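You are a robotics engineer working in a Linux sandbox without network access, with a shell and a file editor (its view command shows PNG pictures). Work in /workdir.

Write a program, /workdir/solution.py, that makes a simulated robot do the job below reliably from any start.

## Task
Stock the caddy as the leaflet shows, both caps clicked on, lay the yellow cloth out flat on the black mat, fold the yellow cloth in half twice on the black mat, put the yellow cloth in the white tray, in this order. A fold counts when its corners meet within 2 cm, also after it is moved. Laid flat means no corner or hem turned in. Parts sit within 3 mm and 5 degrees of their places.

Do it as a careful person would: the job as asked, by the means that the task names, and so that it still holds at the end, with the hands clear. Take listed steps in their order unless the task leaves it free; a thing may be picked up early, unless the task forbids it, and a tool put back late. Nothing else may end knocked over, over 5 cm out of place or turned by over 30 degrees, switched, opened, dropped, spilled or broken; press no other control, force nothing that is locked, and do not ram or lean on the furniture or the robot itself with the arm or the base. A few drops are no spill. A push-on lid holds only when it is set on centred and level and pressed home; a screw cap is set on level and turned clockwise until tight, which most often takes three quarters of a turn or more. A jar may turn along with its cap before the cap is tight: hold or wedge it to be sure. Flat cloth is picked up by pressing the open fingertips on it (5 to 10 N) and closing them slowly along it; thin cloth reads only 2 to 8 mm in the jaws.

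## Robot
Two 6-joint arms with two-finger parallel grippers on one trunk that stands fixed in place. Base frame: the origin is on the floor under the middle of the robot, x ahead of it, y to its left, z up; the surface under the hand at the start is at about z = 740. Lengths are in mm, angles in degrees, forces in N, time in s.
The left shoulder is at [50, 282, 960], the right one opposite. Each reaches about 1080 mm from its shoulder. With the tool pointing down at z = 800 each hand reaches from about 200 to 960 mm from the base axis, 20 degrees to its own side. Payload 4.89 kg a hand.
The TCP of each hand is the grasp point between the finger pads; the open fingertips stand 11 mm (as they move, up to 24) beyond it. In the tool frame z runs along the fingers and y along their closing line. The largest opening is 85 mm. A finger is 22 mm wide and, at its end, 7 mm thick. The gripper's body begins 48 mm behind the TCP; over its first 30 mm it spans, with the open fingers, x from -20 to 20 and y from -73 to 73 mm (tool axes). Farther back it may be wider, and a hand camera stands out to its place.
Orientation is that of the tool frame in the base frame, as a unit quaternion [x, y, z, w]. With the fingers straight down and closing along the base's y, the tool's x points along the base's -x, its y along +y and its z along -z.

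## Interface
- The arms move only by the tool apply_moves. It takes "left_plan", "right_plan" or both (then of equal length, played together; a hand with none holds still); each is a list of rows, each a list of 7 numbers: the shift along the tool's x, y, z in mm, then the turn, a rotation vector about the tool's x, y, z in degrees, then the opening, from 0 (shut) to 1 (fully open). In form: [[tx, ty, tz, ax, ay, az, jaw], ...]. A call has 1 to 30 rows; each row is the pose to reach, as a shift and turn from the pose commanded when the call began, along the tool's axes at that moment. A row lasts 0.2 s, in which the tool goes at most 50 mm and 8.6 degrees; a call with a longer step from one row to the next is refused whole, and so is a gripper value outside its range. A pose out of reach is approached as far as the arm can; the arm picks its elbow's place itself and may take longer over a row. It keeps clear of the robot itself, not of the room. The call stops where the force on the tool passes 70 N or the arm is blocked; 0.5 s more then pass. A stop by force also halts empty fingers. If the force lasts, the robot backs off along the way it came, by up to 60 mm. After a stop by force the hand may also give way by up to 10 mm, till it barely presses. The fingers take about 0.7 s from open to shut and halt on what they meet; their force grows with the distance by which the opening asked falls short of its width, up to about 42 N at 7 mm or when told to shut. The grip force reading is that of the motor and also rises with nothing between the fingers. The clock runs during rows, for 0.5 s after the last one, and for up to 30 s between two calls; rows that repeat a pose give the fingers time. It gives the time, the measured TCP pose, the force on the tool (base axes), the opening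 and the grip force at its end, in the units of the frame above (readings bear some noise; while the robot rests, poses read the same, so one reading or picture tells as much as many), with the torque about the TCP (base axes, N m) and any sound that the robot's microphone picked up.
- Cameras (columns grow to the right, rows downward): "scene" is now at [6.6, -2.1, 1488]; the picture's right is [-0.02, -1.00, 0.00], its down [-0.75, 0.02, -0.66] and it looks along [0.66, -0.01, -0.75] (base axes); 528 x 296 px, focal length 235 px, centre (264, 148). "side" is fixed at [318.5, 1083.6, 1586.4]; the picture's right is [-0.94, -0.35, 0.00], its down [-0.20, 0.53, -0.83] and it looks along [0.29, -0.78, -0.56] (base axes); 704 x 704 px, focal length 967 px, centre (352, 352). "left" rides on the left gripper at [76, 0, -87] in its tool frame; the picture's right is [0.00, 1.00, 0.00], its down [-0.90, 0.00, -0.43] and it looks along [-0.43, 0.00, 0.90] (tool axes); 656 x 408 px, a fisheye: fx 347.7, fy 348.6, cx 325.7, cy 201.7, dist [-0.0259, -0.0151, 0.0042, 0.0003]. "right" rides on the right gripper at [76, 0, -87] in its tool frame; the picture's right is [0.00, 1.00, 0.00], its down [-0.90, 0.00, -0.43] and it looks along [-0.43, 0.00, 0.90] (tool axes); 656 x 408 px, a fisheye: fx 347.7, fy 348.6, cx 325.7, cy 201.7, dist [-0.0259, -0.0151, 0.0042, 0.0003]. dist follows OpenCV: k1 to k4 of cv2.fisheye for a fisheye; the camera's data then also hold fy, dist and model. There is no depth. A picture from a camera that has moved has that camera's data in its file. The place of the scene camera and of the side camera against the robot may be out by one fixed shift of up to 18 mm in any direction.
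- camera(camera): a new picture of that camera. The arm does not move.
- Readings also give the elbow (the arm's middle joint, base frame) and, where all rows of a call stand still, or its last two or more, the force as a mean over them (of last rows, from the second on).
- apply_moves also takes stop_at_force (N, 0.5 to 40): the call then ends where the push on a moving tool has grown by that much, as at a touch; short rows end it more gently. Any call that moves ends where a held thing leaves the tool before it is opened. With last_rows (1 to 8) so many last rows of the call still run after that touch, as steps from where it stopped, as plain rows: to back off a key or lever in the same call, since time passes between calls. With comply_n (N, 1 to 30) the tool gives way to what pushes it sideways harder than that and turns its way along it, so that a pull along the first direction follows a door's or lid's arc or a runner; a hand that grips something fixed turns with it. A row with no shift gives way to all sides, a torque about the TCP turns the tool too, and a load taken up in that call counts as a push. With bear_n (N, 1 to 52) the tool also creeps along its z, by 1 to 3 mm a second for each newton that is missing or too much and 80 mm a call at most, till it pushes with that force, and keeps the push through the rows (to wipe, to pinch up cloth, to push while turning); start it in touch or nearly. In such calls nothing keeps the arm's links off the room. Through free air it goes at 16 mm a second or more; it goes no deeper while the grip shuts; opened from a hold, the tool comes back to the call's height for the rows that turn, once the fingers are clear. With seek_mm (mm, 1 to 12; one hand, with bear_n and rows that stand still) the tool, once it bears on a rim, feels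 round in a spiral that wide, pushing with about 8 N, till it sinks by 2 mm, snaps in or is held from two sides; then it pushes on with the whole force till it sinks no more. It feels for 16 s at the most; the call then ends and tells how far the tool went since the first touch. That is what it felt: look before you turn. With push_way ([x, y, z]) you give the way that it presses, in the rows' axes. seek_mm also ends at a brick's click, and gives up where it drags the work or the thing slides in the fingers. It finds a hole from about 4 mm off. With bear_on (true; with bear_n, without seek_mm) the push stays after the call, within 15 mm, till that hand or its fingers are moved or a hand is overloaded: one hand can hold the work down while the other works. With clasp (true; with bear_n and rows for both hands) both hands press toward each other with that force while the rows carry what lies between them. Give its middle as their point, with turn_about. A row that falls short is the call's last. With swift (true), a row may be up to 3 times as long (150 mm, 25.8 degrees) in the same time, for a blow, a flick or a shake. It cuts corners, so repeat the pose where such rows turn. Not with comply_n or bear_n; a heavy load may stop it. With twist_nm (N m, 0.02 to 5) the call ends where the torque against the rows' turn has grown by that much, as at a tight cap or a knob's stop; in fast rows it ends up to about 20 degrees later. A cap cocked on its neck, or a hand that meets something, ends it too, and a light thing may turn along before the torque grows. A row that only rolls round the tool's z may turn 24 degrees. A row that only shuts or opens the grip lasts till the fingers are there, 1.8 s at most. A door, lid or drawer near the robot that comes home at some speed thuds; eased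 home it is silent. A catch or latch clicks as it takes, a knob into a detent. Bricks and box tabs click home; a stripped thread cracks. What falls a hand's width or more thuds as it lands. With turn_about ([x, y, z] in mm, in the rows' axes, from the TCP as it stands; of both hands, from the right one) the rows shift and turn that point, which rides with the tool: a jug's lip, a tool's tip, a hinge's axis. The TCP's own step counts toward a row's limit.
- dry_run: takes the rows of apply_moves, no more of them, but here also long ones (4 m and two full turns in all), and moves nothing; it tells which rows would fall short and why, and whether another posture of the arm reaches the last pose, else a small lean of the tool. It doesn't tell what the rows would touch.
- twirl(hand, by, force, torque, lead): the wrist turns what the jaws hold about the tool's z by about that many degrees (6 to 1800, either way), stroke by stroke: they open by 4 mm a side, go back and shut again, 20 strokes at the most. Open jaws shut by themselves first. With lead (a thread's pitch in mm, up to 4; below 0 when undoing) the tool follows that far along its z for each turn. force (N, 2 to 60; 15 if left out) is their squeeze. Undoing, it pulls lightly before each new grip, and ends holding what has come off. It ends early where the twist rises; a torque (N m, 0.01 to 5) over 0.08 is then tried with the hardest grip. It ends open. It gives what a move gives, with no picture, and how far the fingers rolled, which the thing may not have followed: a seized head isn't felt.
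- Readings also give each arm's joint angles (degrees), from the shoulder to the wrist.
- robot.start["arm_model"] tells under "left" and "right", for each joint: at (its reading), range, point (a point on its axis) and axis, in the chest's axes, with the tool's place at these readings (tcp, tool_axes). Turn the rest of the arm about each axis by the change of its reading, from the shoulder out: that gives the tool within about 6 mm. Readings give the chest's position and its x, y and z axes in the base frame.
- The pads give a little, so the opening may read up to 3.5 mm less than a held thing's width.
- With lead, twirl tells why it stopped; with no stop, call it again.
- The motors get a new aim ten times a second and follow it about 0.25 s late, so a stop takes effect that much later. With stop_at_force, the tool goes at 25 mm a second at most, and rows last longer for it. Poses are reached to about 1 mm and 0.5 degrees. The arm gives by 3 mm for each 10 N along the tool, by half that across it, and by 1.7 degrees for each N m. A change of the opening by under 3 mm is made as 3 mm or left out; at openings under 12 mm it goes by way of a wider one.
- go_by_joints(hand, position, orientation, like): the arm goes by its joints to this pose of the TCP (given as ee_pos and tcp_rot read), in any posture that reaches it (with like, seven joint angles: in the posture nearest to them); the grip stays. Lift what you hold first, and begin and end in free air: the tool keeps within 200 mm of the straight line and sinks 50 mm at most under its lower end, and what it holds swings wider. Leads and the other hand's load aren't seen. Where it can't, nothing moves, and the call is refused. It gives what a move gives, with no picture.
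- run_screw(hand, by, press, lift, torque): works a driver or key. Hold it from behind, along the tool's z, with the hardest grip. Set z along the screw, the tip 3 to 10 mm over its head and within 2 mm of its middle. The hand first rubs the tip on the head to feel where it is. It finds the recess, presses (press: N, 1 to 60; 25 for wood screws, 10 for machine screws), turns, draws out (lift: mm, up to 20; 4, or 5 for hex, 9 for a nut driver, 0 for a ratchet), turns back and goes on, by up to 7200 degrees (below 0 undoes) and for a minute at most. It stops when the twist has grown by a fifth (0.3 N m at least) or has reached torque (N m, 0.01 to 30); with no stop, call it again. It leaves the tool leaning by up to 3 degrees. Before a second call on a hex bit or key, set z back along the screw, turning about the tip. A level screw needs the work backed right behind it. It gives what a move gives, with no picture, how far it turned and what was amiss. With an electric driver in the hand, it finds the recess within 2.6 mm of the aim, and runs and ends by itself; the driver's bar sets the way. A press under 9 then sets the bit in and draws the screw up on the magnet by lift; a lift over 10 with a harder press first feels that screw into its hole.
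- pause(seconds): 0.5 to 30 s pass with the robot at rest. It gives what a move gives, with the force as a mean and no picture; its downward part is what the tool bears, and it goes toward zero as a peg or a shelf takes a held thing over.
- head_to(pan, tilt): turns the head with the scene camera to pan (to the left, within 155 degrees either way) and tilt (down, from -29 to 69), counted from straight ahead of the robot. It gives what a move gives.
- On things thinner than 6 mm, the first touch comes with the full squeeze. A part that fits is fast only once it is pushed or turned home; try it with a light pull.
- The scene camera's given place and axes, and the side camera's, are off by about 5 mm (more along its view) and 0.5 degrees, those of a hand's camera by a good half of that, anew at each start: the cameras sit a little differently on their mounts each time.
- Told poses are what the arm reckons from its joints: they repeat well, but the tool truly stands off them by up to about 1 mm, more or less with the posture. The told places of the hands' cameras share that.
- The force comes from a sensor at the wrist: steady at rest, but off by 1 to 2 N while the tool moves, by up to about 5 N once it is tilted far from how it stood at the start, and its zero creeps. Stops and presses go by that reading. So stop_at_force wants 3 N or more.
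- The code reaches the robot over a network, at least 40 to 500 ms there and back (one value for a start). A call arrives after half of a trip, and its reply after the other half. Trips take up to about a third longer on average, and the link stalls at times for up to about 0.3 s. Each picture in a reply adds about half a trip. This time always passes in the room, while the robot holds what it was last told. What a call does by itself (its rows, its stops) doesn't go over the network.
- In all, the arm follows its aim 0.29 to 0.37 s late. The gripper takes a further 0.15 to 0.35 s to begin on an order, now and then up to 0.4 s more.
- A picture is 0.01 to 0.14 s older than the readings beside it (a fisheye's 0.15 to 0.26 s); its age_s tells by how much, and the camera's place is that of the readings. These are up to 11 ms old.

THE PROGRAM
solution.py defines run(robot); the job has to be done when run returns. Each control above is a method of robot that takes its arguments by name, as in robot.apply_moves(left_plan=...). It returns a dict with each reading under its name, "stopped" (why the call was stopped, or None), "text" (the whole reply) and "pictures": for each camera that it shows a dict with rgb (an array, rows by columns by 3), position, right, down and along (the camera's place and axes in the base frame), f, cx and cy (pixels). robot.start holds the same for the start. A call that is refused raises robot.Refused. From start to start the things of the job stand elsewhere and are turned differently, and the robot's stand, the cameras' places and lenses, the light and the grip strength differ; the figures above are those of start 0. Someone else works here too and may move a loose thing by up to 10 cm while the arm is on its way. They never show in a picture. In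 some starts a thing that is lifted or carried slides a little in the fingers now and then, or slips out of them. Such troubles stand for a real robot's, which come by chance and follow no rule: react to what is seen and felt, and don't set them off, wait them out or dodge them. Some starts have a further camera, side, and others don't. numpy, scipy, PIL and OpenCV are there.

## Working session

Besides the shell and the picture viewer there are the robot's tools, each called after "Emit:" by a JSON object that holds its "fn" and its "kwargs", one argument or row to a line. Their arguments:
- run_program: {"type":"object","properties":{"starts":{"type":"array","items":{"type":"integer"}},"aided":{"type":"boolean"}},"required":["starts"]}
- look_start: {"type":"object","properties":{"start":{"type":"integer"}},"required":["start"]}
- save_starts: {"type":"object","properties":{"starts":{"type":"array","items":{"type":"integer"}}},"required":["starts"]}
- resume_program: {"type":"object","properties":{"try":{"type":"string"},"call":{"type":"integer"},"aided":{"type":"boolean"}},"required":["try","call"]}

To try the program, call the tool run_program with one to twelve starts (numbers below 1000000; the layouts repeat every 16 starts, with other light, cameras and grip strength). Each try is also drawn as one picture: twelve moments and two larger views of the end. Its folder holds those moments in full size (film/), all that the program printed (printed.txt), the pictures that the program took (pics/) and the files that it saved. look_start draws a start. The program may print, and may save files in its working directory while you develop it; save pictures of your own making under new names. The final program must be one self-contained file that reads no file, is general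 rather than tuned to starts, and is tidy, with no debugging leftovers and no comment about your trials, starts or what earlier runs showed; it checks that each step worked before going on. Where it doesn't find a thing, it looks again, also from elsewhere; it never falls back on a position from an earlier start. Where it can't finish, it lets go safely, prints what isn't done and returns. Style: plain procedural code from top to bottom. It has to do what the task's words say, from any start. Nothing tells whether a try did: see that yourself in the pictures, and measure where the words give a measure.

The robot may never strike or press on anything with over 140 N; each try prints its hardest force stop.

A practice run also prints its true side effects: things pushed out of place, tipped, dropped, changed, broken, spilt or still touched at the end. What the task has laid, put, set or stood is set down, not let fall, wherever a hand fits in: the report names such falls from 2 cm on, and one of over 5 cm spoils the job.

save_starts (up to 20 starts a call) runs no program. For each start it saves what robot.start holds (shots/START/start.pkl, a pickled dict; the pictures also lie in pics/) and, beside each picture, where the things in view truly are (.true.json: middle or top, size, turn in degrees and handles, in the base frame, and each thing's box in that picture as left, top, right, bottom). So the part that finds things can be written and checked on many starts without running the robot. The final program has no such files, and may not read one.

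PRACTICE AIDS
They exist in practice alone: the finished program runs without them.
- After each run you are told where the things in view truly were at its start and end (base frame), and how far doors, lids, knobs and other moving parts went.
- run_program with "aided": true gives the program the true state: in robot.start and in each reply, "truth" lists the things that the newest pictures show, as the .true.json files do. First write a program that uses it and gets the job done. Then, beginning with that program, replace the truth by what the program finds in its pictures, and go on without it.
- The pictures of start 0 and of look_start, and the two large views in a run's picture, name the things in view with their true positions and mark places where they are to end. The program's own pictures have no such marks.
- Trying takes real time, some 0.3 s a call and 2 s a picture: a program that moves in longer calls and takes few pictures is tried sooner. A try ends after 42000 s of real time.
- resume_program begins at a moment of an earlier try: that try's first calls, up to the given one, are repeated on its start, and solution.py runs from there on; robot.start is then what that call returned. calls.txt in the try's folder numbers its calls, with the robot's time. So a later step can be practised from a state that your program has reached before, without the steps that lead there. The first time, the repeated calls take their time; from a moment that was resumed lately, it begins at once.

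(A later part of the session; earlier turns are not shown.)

Emit:
{"fn": "run_program", "kwargs": {
  "starts": [0,24,19],
  "aided": true
}}

```text
start 0: the program ran to its end; ended at 314 s after 174 calls; force stops 0; side effects: none; picture: runs/018_start0/film.png
truly, at the start (base frame, mm): cleaning caddy middle [786.0, 333.0, 756.0], turned 168.0 degrees; screen spray middle [548.0, 345.0, 792.0], turned -125.0 degrees; dusting brush middle [615.0, 269.0, 787.0], turned -102.0 degrees; swab tube middle [493.0, 355.0, 773.0], turned 165.0 degrees; spray cap middle [620.0, 320.0, 754.0], turned 44.0 degrees; swab tube top middle [571.0, 399.0, 750.0], turned -161.0 degrees; yellow cloth middle [924.0, -416.0, 759.0], its own corners [[915.0, -433.0, 741.0], [1016.0, -378.0, 741.0], [949.0, -463.0, 773.0], [812.0, -466.0, 741.0]], 23% lying open; black mat top [683.0, -21.0, 742.0], turned -91.0 degrees; white tray top [604.0, -384.0, 744.0], turned -91.0 degrees; white tray middle [604.0, -384.0, 752.0], turned -91.0 degrees; bit packet middle [669.0, -566.0, 748.0], turned -5.0 degrees; pick tin middle [764.0, -568.0, 748.0], turned -91.0 degrees; battery packet middle [549.0, -563.0, 748.0], turned 2.0 degrees; teal kit box inner wall middle [641.0, -689.0, 741.0], turned to -0.0 degrees (shut 90.0, open 0.0); teal kit box wall top middle [640.0, -718.0, 741.0], turned to -0.0 degrees (shut 90.0, open 0.0); teal kit box front wall middle [640.0, -747.0, 741.0], turned to -0.0 degrees (shut 90.0, open 0.0)
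truly, at the end (base frame, mm): cleaning caddy middle [786.0, 333.0, 756.0], turned 168.0 degrees; screen spray middle [833.0, 322.0, 798.0], turned -125.0 degrees; dusting brush middle [785.0, 332.0, 793.0], turned -48.0 degrees; swab tube middle [741.0, 341.0, 779.0], turned 170.0 degrees; spray cap middle [833.0, 322.0, 841.0], turned 39.0 degrees; swab tube top middle [741.0, 341.0, 813.0], turned -147.0 degrees; yellow cloth middle [924.0, -416.0, 759.0], its own corners [[915.0, -433.0, 741.0], [1016.0, -378.0, 741.0], [949.0, -463.0, 773.0], [812.0, -466.0, 741.0]], 23% lying open; black mat top [683.0, -21.0, 742.0], turned -91.0 degrees; white tray top [604.0, -384.0, 744.0], turned -91.0 degrees; battery packet middle [549.0, -563.0, 748.0], turned 2.0 degrees; white tray middle [604.0, -384.0, 752.0], turned -91.0 degrees; leaflet middle [1033.0, 67.0, 873.0], turned -91.0 degrees; bit packet middle [669.0, -566.0, 748.0], turned -5.0 degrees; teal kit box right front ear middle [512.0, -745.0, 741.0], turned to -0.0 degrees (shut 90.0, open 0.0); teal kit box inner wall middle [641.0, -689.0, 741.0], turned to -0.0 degrees (shut 90.0, open 0.0); teal kit box wall top middle [640.0, -718.0, 741.0], turned to -0.0 degrees (shut 90.0, open 0.0)
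truly, parts that move: teal kit box inner wall turns from 90 (shut) to 0 (open) degrees: -0 at the start, -0 to -0 on the way, -0 at the end; teal kit box wall top turns from 90 (shut) to 0 (open) degrees: -0 at the start, -0 to -0 on the way, -0 at the end; teal kit box front wall turns from 90 (shut) to 0 (open) degrees: -0 at the start, -0 to -0 on the way, -0 at the end; teal kit box right front ear turns from 90 (shut) to 0 (open) degrees: -0 at the start, -0 to -0 on the way, -0 at the end
stocked

start 24: the program ran to its end; ended at 241 s after 140 calls; force stops 0; side effects: cd spray is still touched; picture: runs/018_start24/film.png
truly, at the start (base frame, mm): cleaning caddy middle [664.0, 370.0, 758.0], turned -174.0 degrees; screen spray middle [504.0, 373.0, 792.0], turned -68.0 degrees; dusting brush middle [439.0, 490.0, 787.0], turned -144.0 degrees; swab tube middle [437.0, 438.0, 773.0], turned 3.0 degrees; spray cap middle [390.0, 396.0, 754.0], turned 176.0 degrees; swab tube top middle [689.0, 496.0, 750.0], turned -33.0 degrees; yellow cloth middle [835.0, -195.0, 763.0], its own corners [[826.0, -211.0, 741.0], [935.0, -186.0, 741.0], [865.0, -206.0, 800.0], [724.0, -208.0, 741.0]], 22% lying open; black mat top [595.0, 105.0, 742.0], turned -84.0 degrees; white tray top [563.0, -265.0, 744.0], turned -84.0 degrees; white tray middle [563.0, -265.0, 752.0], turned -84.0 degrees; pick tin middle [745.0, -428.0, 748.0], turned -84.0 degrees; bit packet middle [650.0, -437.0, 748.0], turned 2.0 degrees; battery packet middle [531.0, -449.0, 748.0], turned 9.0 degrees; teal kit box inner wall middle [638.0, -563.0, 741.0], turned to -0.0 degrees (shut 90.0, open 0.0); teal kit box wall top middle [641.0, -592.0, 741.0], turned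 to -0.0 degrees (shut 90.0, open 0.0); teal kit box left front ear middle [771.0, -608.0, 741.0], turned to -0.0 degrees (shut 90.0, open 0.0)
truly, at the end (base frame, mm): cleaning caddy middle [664.0, 370.0, 758.0], turned -174.0 degrees; screen spray middle [700.0, 551.0, 981.0], turned 12.0 degrees; dusting brush middle [439.0, 490.0, 787.0], turned -144.0 degrees; swab tube middle [437.0, 438.0, 773.0], turned 3.0 degrees; spray cap middle [390.0, 396.0, 754.0], turned 176.0 degrees; swab tube top middle [689.0, 496.0, 750.0], turned -33.0 degrees; yellow cloth middle [835.0, -195.0, 763.0], its own corners [[826.0, -211.0, 741.0], [935.0, -186.0, 741.0], [865.0, -206.0, 800.0], [724.0, -208.0, 741.0]], 22% lying open; black mat top [595.0, 105.0, 742.0], turned -84.0 degrees; white tray top [563.0, -265.0, 744.0], turned -84.0 degrees; battery packet middle [531.0, -449.0, 748.0], turned 9.0 degrees; bit packet middle [650.0, -437.0, 748.0], turned 2.0 degrees; teal kit box right front ear middle [517.0, -634.0, 741.0], turned to -0.0 degrees (shut 90.0, open 0.0); white tray middle [563.0, -265.0, 752.0], turned -84.0 degrees; teal kit box inner wall middle [638.0, -563.0, 741.0], turned to -0.0 degrees (shut 90.0, open 0.0); teal kit box wall top middle [641.0, -592.0, 741.0], turned to -0.0 degrees (shut 90.0, open 0.0); teal kit box front wall middle [644.0, -621.0, 741.0], turned to -0.0 degrees (shut 90.0, open 0.0)
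truly, parts that move: teal kit box inner wall turns from 90 (shut) to 0 (open) degrees: -0 at the start, -0 to -0 on the way, -0 at the end; teal kit box wall top turns from 90 (shut) to 0 (open) degrees: -0 at the start, -0 to -0 on the way, -0 at the end; teal kit box left front ear turns from 90 (shut) to 0 (open) degrees: -0 at the start, -0 to -0 on the way, -0 at the end; teal kit box right front ear turns from 90 (shut) to 0 (open) degrees: -0 at the start, -0 to -0 on the way, -0 at the end; teal kit box front wall turns from 90 (shut) to 0 (open) degrees: -0 at the start, -0 to -0 on the way, -0 at the end
Not done: the spray would not go in

start 19: the program ran to its end; ended at 240 s after 135 calls; force stops 0; side effects: none; picture: runs/018_start19/film.png
truly, at the start (base frame, mm): cleaning caddy middle [652.0, 300.0, 757.0], turned -166.0 degrees; screen spray middle [610.0, 388.0, 792.0], turned 44.0 degrees; dusting brush middle [839.0, 375.0, 787.0], turned -45.0 degrees; swab tube middle [518.0, 348.0, 773.0], turned -36.0 degrees; spray cap middle [454.0, 295.0, 754.0], turned -43.0 degrees; swab tube top middle [647.0, 449.0, 750.0], turned 175.0 degrees; yellow cloth middle [899.0, -352.0, 759.0], its own corners [[884.0, -367.0, 741.0], [1001.0, -331.0, 742.0], [897.0, -388.0, 775.0], [792.0, -400.0, 741.0]], 21% lying open; black mat top [683.0, 35.0, 742.0], turned -83.0 degrees; white tray top [658.0, -336.0, 744.0], turned -83.0 degrees; white tray middle [658.0, -336.0, 752.0], turned -83.0 degrees; battery packet middle [630.0, -520.0, 748.0], turned 10.0 degrees; bit packet middle [749.0, -506.0, 748.0], turned 3.0 degrees; leaflet middle [1022.0, 154.0, 873.0], turned -81.0 degrees; pick tin middle [843.0, -494.0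, 748.0], turned -83.0 degrees
truly, at the end (base frame, mm): cleaning caddy middle [653.0, 300.0, 757.0], turned -166.0 degrees; screen spray middle [699.0, 314.0, 799.0], turned 42.0 degrees; dusting brush middle [651.0, 301.0, 794.0], turned -47.0 degrees; swab tube middle [607.0, 289.0, 781.0], turned -21.0 degrees; spray cap middle [698.0, 316.0, 841.0], turned -45.0 degrees; swab tube top middle [607.0, 290.0, 814.0], turned 179.0 degrees; yellow cloth middle [899.0, -352.0, 759.0], its own corners [[884.0, -367.0, 741.0], [1001.0, -331.0, 742.0], [897.0, -388.0, 775.0], [792.0, -400.0, 741.0]], 21% lying open; black mat top [683.0, 35.0, 742.0], turned -83.0 degrees; white tray top [658.0, -336.0, 744.0], turned -83.0 degrees; battery packet middle [630.0, -520.0, 748.0], turned 10.0 degrees; white tray middle [658.0, -336.0, 752.0], turned -83.0 degrees; leaflet middle [1022.0, 154.0, 873.0], turned -81.0 degrees; bit packet middle [749.0, -506.0, 748.0], turned 3.0 degrees; teal kit box right front ear middle [620.0, -705.0, 741.0], turned to -0.0 degrees (shut 90.0, open 0.0); teal kit box inner wall middle [739.0, -632.0, 741.0], turned to -0.0 degrees (shut 90.0, open 0.0)
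truly, parts that move: teal kit box right front ear turns from 90 (shut) to 0 (open) degrees: -0 at the start, -0 to -0 on the way, -0 at the end; teal kit box inner wall turns from 90 (shut) to 0 (open) degrees: -0 at the start, -0 to -0 on the way, -0 at the end
stocked
```

```bash
cd /workdir; grep -E '#|real' runs/018_start0/log.txt | grep -v '# part' | cut -c1-150; echo; sed -n '50,75p' runs/018_start24/log.txt | cut -c1-170; grep -E '# (set|pressed)|snap' runs/018_start19/log.txt
```

```text
  # mat left 0.72 [680.32 -17.96 742.  ] -1.32 0.77 [ 1.01  1.5  -7.6  -0.42 -0.5  -0.47] [-0.18  0.01  3.85]
  # caddy 0.65 [784.14 332.32 772.49] 167.80 0.34
  # caddy 0.68 [783.93 331.45 772.48] 167.57 0.42
  # calibrated [785.86 333.02 772.43] 168.32 [-0.31 -0.05  0.  ] 0.81 [-1.87  2.97 -0.19 -0.01  0.11 -0.09]
  # hover spray 0.67 [548.59 345.52 740.12] 32.69
  # between spray 0.91 [548.41 345.84 741.1 ] 0.75 [548.6 345.2 810.1]
  # held spray [ 0.45  0.63 69.2 ] [ 0. -0. -1.] 0.79
  # sight caddy spray [831.48 322.44 746.53] 0.58
  # held spray [ 0.82  0.96 69.13] [-0. -0. -1.] 0.77
  # sight caddy spray [831.59 323.29 746.52] 0.64
  # aim error [-0.25 -0.53  0.54]
  # set spray 1.04 None
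  # caddy 0.72 [786.92 333.92 772.49] 168.26 0.67
  # hover brush 0.78 [615.87 269.1  740.02] 20.60
  # between brush 0.95 [615.87 269.7  740.51] 0.61 [615.2 269.4 798. ]
  # held brush [ 0.5   0.68 56.76] [-0.    0.01 -1.  ] 0.79
  # sight caddy brush [783.77 332.85 746.43] 0.67
  # held brush [ 0.75  0.49 56.61] [-0.01  0.01 -1.  ] 0.79
  # sight caddy brush [784.31 333.46 746.43] 0.73
  # aim error [-0.47  0.39  0.07]
  # set brush 1.36 None
  # caddy 0.67 [786.88 333.59 772.5 ] 168.28 0.75
  # hover tube 0.90 [492.9  355.27 740.04] 40.00
  # between tube 0.99 [493.18 355.75 740.9 ] 0.91 [493.2 354.6 799.5]
  # held tube [ 0.61  0.53 57.59] [ 0.  0. -1.] 0.89
  # sight caddy tube [740.15 341.89 746.35] 0.80
  # held tube [ 1.11  0.52 57.2 ] [ 0.  0. -1.] 0.96
  # sight caddy tube [740.26 342.7  746.34] 0.58
  # aim error [-0.04  0.53  0.15]
  # set tube 28.06 None
  # held tube [ 0.74  0.65 57.82] [-0. -0. -1.] 0.96
  # sight caddy tube [740.56 342.76 746.34] 0.66
  # aim error [ 1.05  0.41 -0.56]
  # set tube 26.84 None
  # held tube [ 0.79  0.42 57.34] [ 0.  0. -1.] 0.93
  # sight caddy tube [740.59 342.71 746.34] 0.67
  # aim error [-0.32  0.64  0.42]
  # set tube 28.21 None
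  # held tube [ 0.83  0.27 56.96] [ 0.01  0.   -1.  ] 0.95
  # sight caddy tube [740.49 342.69 746.34] 0.60
  # aim error [-0.22 -0.25 -0.39]
  # set tube 28.60 None
  # held tube [ 1.84  0.82 55.78] [ 0.02  0.   -1.  ] 0.95
  # sight caddy tube [740.36 342.64 746.34] 0.58
  # aim error [-0.83  0.61  0.43]
  # set tube 29.54 None
  # held tube [ 1.29  0.78 56.63] [ 0.01  0.   -1.  ] 0.93
  # sight caddy tube [740.7  342.69 746.34] 0.65
  # aim error [-0.13  0.23  0.05]
  # set tube 29.04 None
  # held tube [ 1.05  0.42 56.45] [ 0.01  0.   -1.  ] 0.95
  # sight caddy tube [740.64 342.51 746.34] 0.61
  # aim error [1.22 0.03 0.3 ]
  # set tube 3.02 None
  # caddy 0.62 [787.39 333.74 772.49] 168.36 0.80
  # hover white cap 0.91 [619.91 320.31 740.04] 40.00
  # between white cap 0.99 [619.84 320.93 741.46] 0.86 [620.4 320.1 768.7]
  # held white cap [-1.08  0.78 28.4 ] [-0.02 -0.   -1.  ] 0.95
  # sight caddy white cap [831.47 323.43 826.52] 0.73
  # sight host white cap [832.78 322.53 826.63] 0.59
  # held white cap [-1.33  0.92 28.3 ] [-0.02  0.   -1.  ] 0.85
  # sight caddy white cap [832.39 323.44 826.52] 0.77
  # sight host white cap [833.19 322.54 826.59] 0.47
  # aim error [-0.01 -0.31  0.06]
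  # set white cap 1.45 None
  # pressed -5.92 snap
  # caddy 0.61 [787.57 333.67 772.49] 168.47 0.80
  # hover red top 0.88 [571.32 398.62 739.97] 40.00
  # between red top 0.87 [572.58 399.82 739.89] 0.78 [571.2 398.5 768.4]
  # held red top [ 0.24  0.73 28.87] [ 0.01 -0.   -1.  ] 0.95
  # sight caddy red top [740.47 342.52 800.34] 0.74
  # sight host red top [740.24 341.67 800.37] 0.59
  # held red top [ 0.12  0.67 28.23] [ 0.03  0.01 -1.  ] 0.95
  # sight caddy red top [740.77 342.95 800.34] 0.71
  # sight host red top [740.45 342.07 800.38] 0.52
  # aim error [ 0.24 -0.13  0.5 ]
  # set red top 3.60 None
  # pressed -32.21 snap
real time 326.01

37 stock_caddy/put_in 16 t68 4s l [706.3, 386.8, 934.4] F[0, 1, -1] w33.9 g21  
38 CAM left stock_caddy/put_in ('screen spray', [707, 386, 916], 5)
  # held spray [ 0.74  2.62 69.09] [ 0.01  0.   -1.  ] 0.24
  # sight caddy spray [705.38 373.86 746.44] 0.10
39 find_caddy/survey 15 t72 4s l [432.5, 534.6, 999.7] F[0, 1, -2] w33.9 g21  
40 CAM left find_caddy/survey ('screen spray', [432, 528, 983], 25)
41 find_caddy/survey 7 t75 2s l [587.1, 403.4, 1015.3] F[0, 0, -2] w33.9 g21  
42 CAM left find_caddy/survey ('screen spray', [587, 402, 997], 6)
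43 find_caddy/survey 7 t77 2s l [700.0, 557.2, 998.6] F[0, 1, -2] w33.9 g20  
44 CAM left find_caddy/survey ('screen spray', [700, 550, 982], 25)
  # caddy 0.69 [659.27 369.69 772.51] -174.49 0.68
45 stock_caddy/put_in 16 t82 4s l [707.2, 385.2, 935.3] F[0, 1, -1] w33.9 g20  
46 CAM left stock_caddy/put_in ('screen spray', [708, 384, 917], 5)
  # held spray [ 0.48  3.   68.79] [ 0.01  0.   -1.  ] 0.24
  # sight caddy spray [706.11 372.13 746.59] 0.09
47 find_caddy/survey 15 t86 4s l [431.1, 534.9, 998.0] F[0, 1, -2] w33.9 g21  
48 CAM left find_caddy/survey ('screen spray', [431, 528, 981], 25)
49 find_caddy/survey 7 t88 3s l [586.7, 401.5, 1015.7] F[0, 0, -1] w33.9 g21  
50 CAM left find_caddy/survey ('screen spray', [586, 401, 997], 6)
51 find_caddy/survey 7 t91 3s l [701.1, 557.8, 998.6] F[0, 0, -2] w33.9 g20  
52 CAM left find_caddy/survey ('screen spray', [701, 551, 982], 25)
  # caddy 0.68 [659.1  369.72 772.51] -174.30 0.66
53 stock_caddy/put_in 16 t95 4s l [706.2, 383.9, 934.4] F[0, 1, -1] w33.9 g21  
54 CAM left stock_caddy/put_in ('screen spray', [707, 383, 916], 5)
  # held spray [-0.29  5.8  69.29] [ 0.01 -0.02 -1.  ] 0.40
  # sight caddy spray [706.68 374.33 746.41] 0.13
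  # set spray 0.67 None
  # set brush 0.34 None
  # set tube -0.70 None
  # set white cap 1.17 None
104 put_in/press_cap 12 t173 5s l [699.8, 316.7, 849.0] F[-10, 3, 49] w27.2 g21  snap
  # pressed -7.69 snap
  # set red top 9.50 None
  # pressed 1.96 None
129 put_in/press_cap 12 t228 6s l [611.2, 291.3, 798.1] F[-12, 5, 48] w22.8 g21  snap
  # pressed -31.81 snap
```

```bash
cd /workdir && ls && cat build.py && cat src/a_head.py src/b_motion.py
```

```text
M17.pkl
build.py
dev.py
kin.py
lib0.py
m0.npy
mont.py
pics
runs
sh.sh
shots
solution.py
src
start0
t1.py
t2.py
t3.py
t4.py
t5.py
t6.py
t7.py
t8.py
top.py
tr.py
v
import glob,sys,re
final='final' in sys.argv
fs=sorted(glob.glob('src/[a-x]_*.py'))
s=''.join(open(f).read() for f in fs)
for a in sys.argv[1:]:
    if a.endswith('.py'): s+='\n\n'+open(a).read()
if final: s=''.join(l for l in s.splitlines(True) if not re.match(r'\s*(trace|keep)\(',l))
else: s+=open('src/z_debug.py').read()
compile(s,'s','exec'); open('solution.py','w').write(s); print(len(s.splitlines()),'lines')
"""Stock the cleaning caddy, then lay the yellow cloth flat, fold it twice and put it in the tray."""
import cv2
import numpy as np
from scipy.optimize import least_squares
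from scipy.spatial.transform import Rotation

TABLE = 740.0
MAT = 742.0
UP = np.array([0.0, 0.0, 1.0])
HANDS = ("left", "right")
SIDE = {"left": 1, "right": -1}
ARM_BASE = {hand: np.array([60.0, 420.0 * side]) for hand, side in SIDE.items()}
WRIST_OFFSET = 133.0
FULL = 85.0  # widest opening of the jaws
CAMERA = np.array([76.0, 0.0, -87.0])  # place of a hand's camera in its tool frame

now = {}    # the latest readings
asked = {}  # the opening last asked of each hand, mm
mount = {}  # how each hand's camera sits off its told place: shift in mm, turn in degrees
neutral = {}  # the mat's colour in each hand's camera, which all other colours are judged against


class Stuck(Exception):
    """A step of the job can't be finished."""


# ---------------------------------------------------------------- geometry

def unit(v):
    v = np.asarray(v, float)
    return v / np.maximum(np.linalg.norm(v, axis=-1, keepdims=True), 1e-9)


def length(v):
    return np.linalg.norm(v, axis=-1)


def heading(v):
    return np.degrees(np.arctan2(v[1], v[0]))


def toward(angle):
    a = np.radians(angle)
    return np.stack([np.cos(a), np.sin(a)], -1)


def wrap(angle, period=360):
    return (angle + period / 2) % period - period / 2


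def at(xy, z):
    """Points with the given plan position at height z."""
    xy = np.asarray(xy, float)[..., :2]
    return np.concatenate([xy, np.broadcast_to(z, xy.shape[:-1])[..., None]], -1)


def turn(rotvec):
    return Rotation.from_rotvec(np.array(rotvec, float), degrees=True).as_matrix()


def rotvec(matrix):
    return Rotation.from_matrix(matrix).as_rotvec(degrees=True)


def swing(a, b):
    """The shortest turn that takes direction a to direction b."""
    axis = np.cross(a, b)
    return turn(unit(axis) * np.degrees(np.arctan2(length(axis), np.dot(a, b))))


def down(yaw, pitch=0.0):
    """Tool pointing down. Its camera looks toward yaw, and a negative pitch leans the fingers that way."""
    return turn(UP * yaw) @ turn([0, pitch, 0]) @ np.diag([-1.0, 1.0, -1.0])


def middle_yaw(hand, place):
    """The yaw at which the wrist is in the middle of its range when the tool points down at this place."""
    out = np.asarray(place)[:2] - ARM_BASE[hand]
    return heading(out) + SIDE[hand] * np.degrees(np.arcsin(min(1, WRIST_OFFSET / length(out))))


def lean_and_yaw(hand, place, axes):
    lean = swing(-UP, axes[:, 2])
    middle = middle_yaw(hand, place)
    return np.r_[rotvec(lean), middle + wrap(heading(-(lean.T @ axes)[:, 0]) - middle)]


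def tip(opening):
    """How far the fingertips stand beyond the TCP."""
    return np.sqrt(57.15 ** 2 - (opening / 2 - 5.8) ** 2) - 32.8


def ramp(value, zero, one):
    return np.clip((value - zero) / (one - zero), 0, 1)


# ---------------------------------------------------------------- moving

def pose(hand, readings=now):
    return np.array(readings[hand + "_ee_pos"], float), Rotation.from_quat(readings[hand + "_tcp_rot"]).as_matrix()


def note(reply):
    now.clear()
    now.update(reply)


def fell_short(reply):
    return any("approached as far" in key for key in reply)


def as_rows(path, place, axes):
    return [[*map(float, (p - place) @ axes), *map(float, rotvec(axes.T @ a)), float(w / FULL)] for p, a, w in path]


def play(robot, paths, **options):
    """Run one path of (place, axes, opening) a hand. True if it ran to its end."""
    for first in range(0, len(next(iter(paths.values()))), 30):
        plans = {hand + "_plan": as_rows(path[first:first + 30], *(path[first - 1][:2] if first else pose(hand)))
                 for hand, path in paths.items()}
        asked.update({hand: path[:first + 30][-1][2] for hand, path in paths.items()})
        note(robot.apply_moves(**plans, **options))
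        if now["stopped"] or fell_short(now):
            return False
    return True


def straight_paths(goals, step, ease, settle):
    """Rows that take each hand straight to its goal (place, axes, opening); what is None or left out stays."""
    spans, rows = {}, 1
    for hand, goal in goals.items():
        place, axes, opening = (*goal, None, None)[:3]
        here, facing = pose(hand)
        place = here if place is None else np.asarray(place, float)
        first = np.r_[here, lean_and_yaw(hand, here, facing)]
        span = np.r_[place, lean_and_yaw(hand, place, facing if axes is None else axes)] - first
        spans[hand] = first, span, asked[hand] if opening is None else opening
        rows = max(rows, int(np.ceil(max(length(span[:3]) / step, (length(span[3:6]) + abs(span[6])) / 8.2))))
    shares = np.r_[np.cumsum(np.convolve(np.ones(rows) / rows, np.ones(ease) / ease)), np.ones(settle)]
    return {hand: [(v[:3], turn(v[3:6]) @ down(v[6]), opening) for v in first + np.outer(shares, span)]
            for hand, (first, span, opening) in spans.items()}


def go_all(robot, goals, step=45, ease=1, settle=0, **options):
    return play(robot, straight_paths(goals, step, ease, settle), **options)


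def go(robot, hand, place=None, axes=None, opening=None, **options):
    return go_all(robot, {hand: (place, axes, opening)}, **options)


def shift(robot, hand, by, **options):
    return go(robot, hand, pose(hand)[0] + by, **options)


def rise(robot, hands, z, **options):
    low = {hand: (at(pose(hand)[0], z),) for hand in hands if pose(hand)[0][2] < z - 3}
    return not low or go_all(robot, low, **options)


def jaws(robot, hands, opening):
    return play(robot, {hand: [(*pose(hand), opening)] for hand in hands})


def park(robot, hands):
    rise(robot, hands, 900)
    go_all(robot, {hand: ([430, 440 * SIDE[hand], 1000], down(0), FULL) for hand in hands})
```

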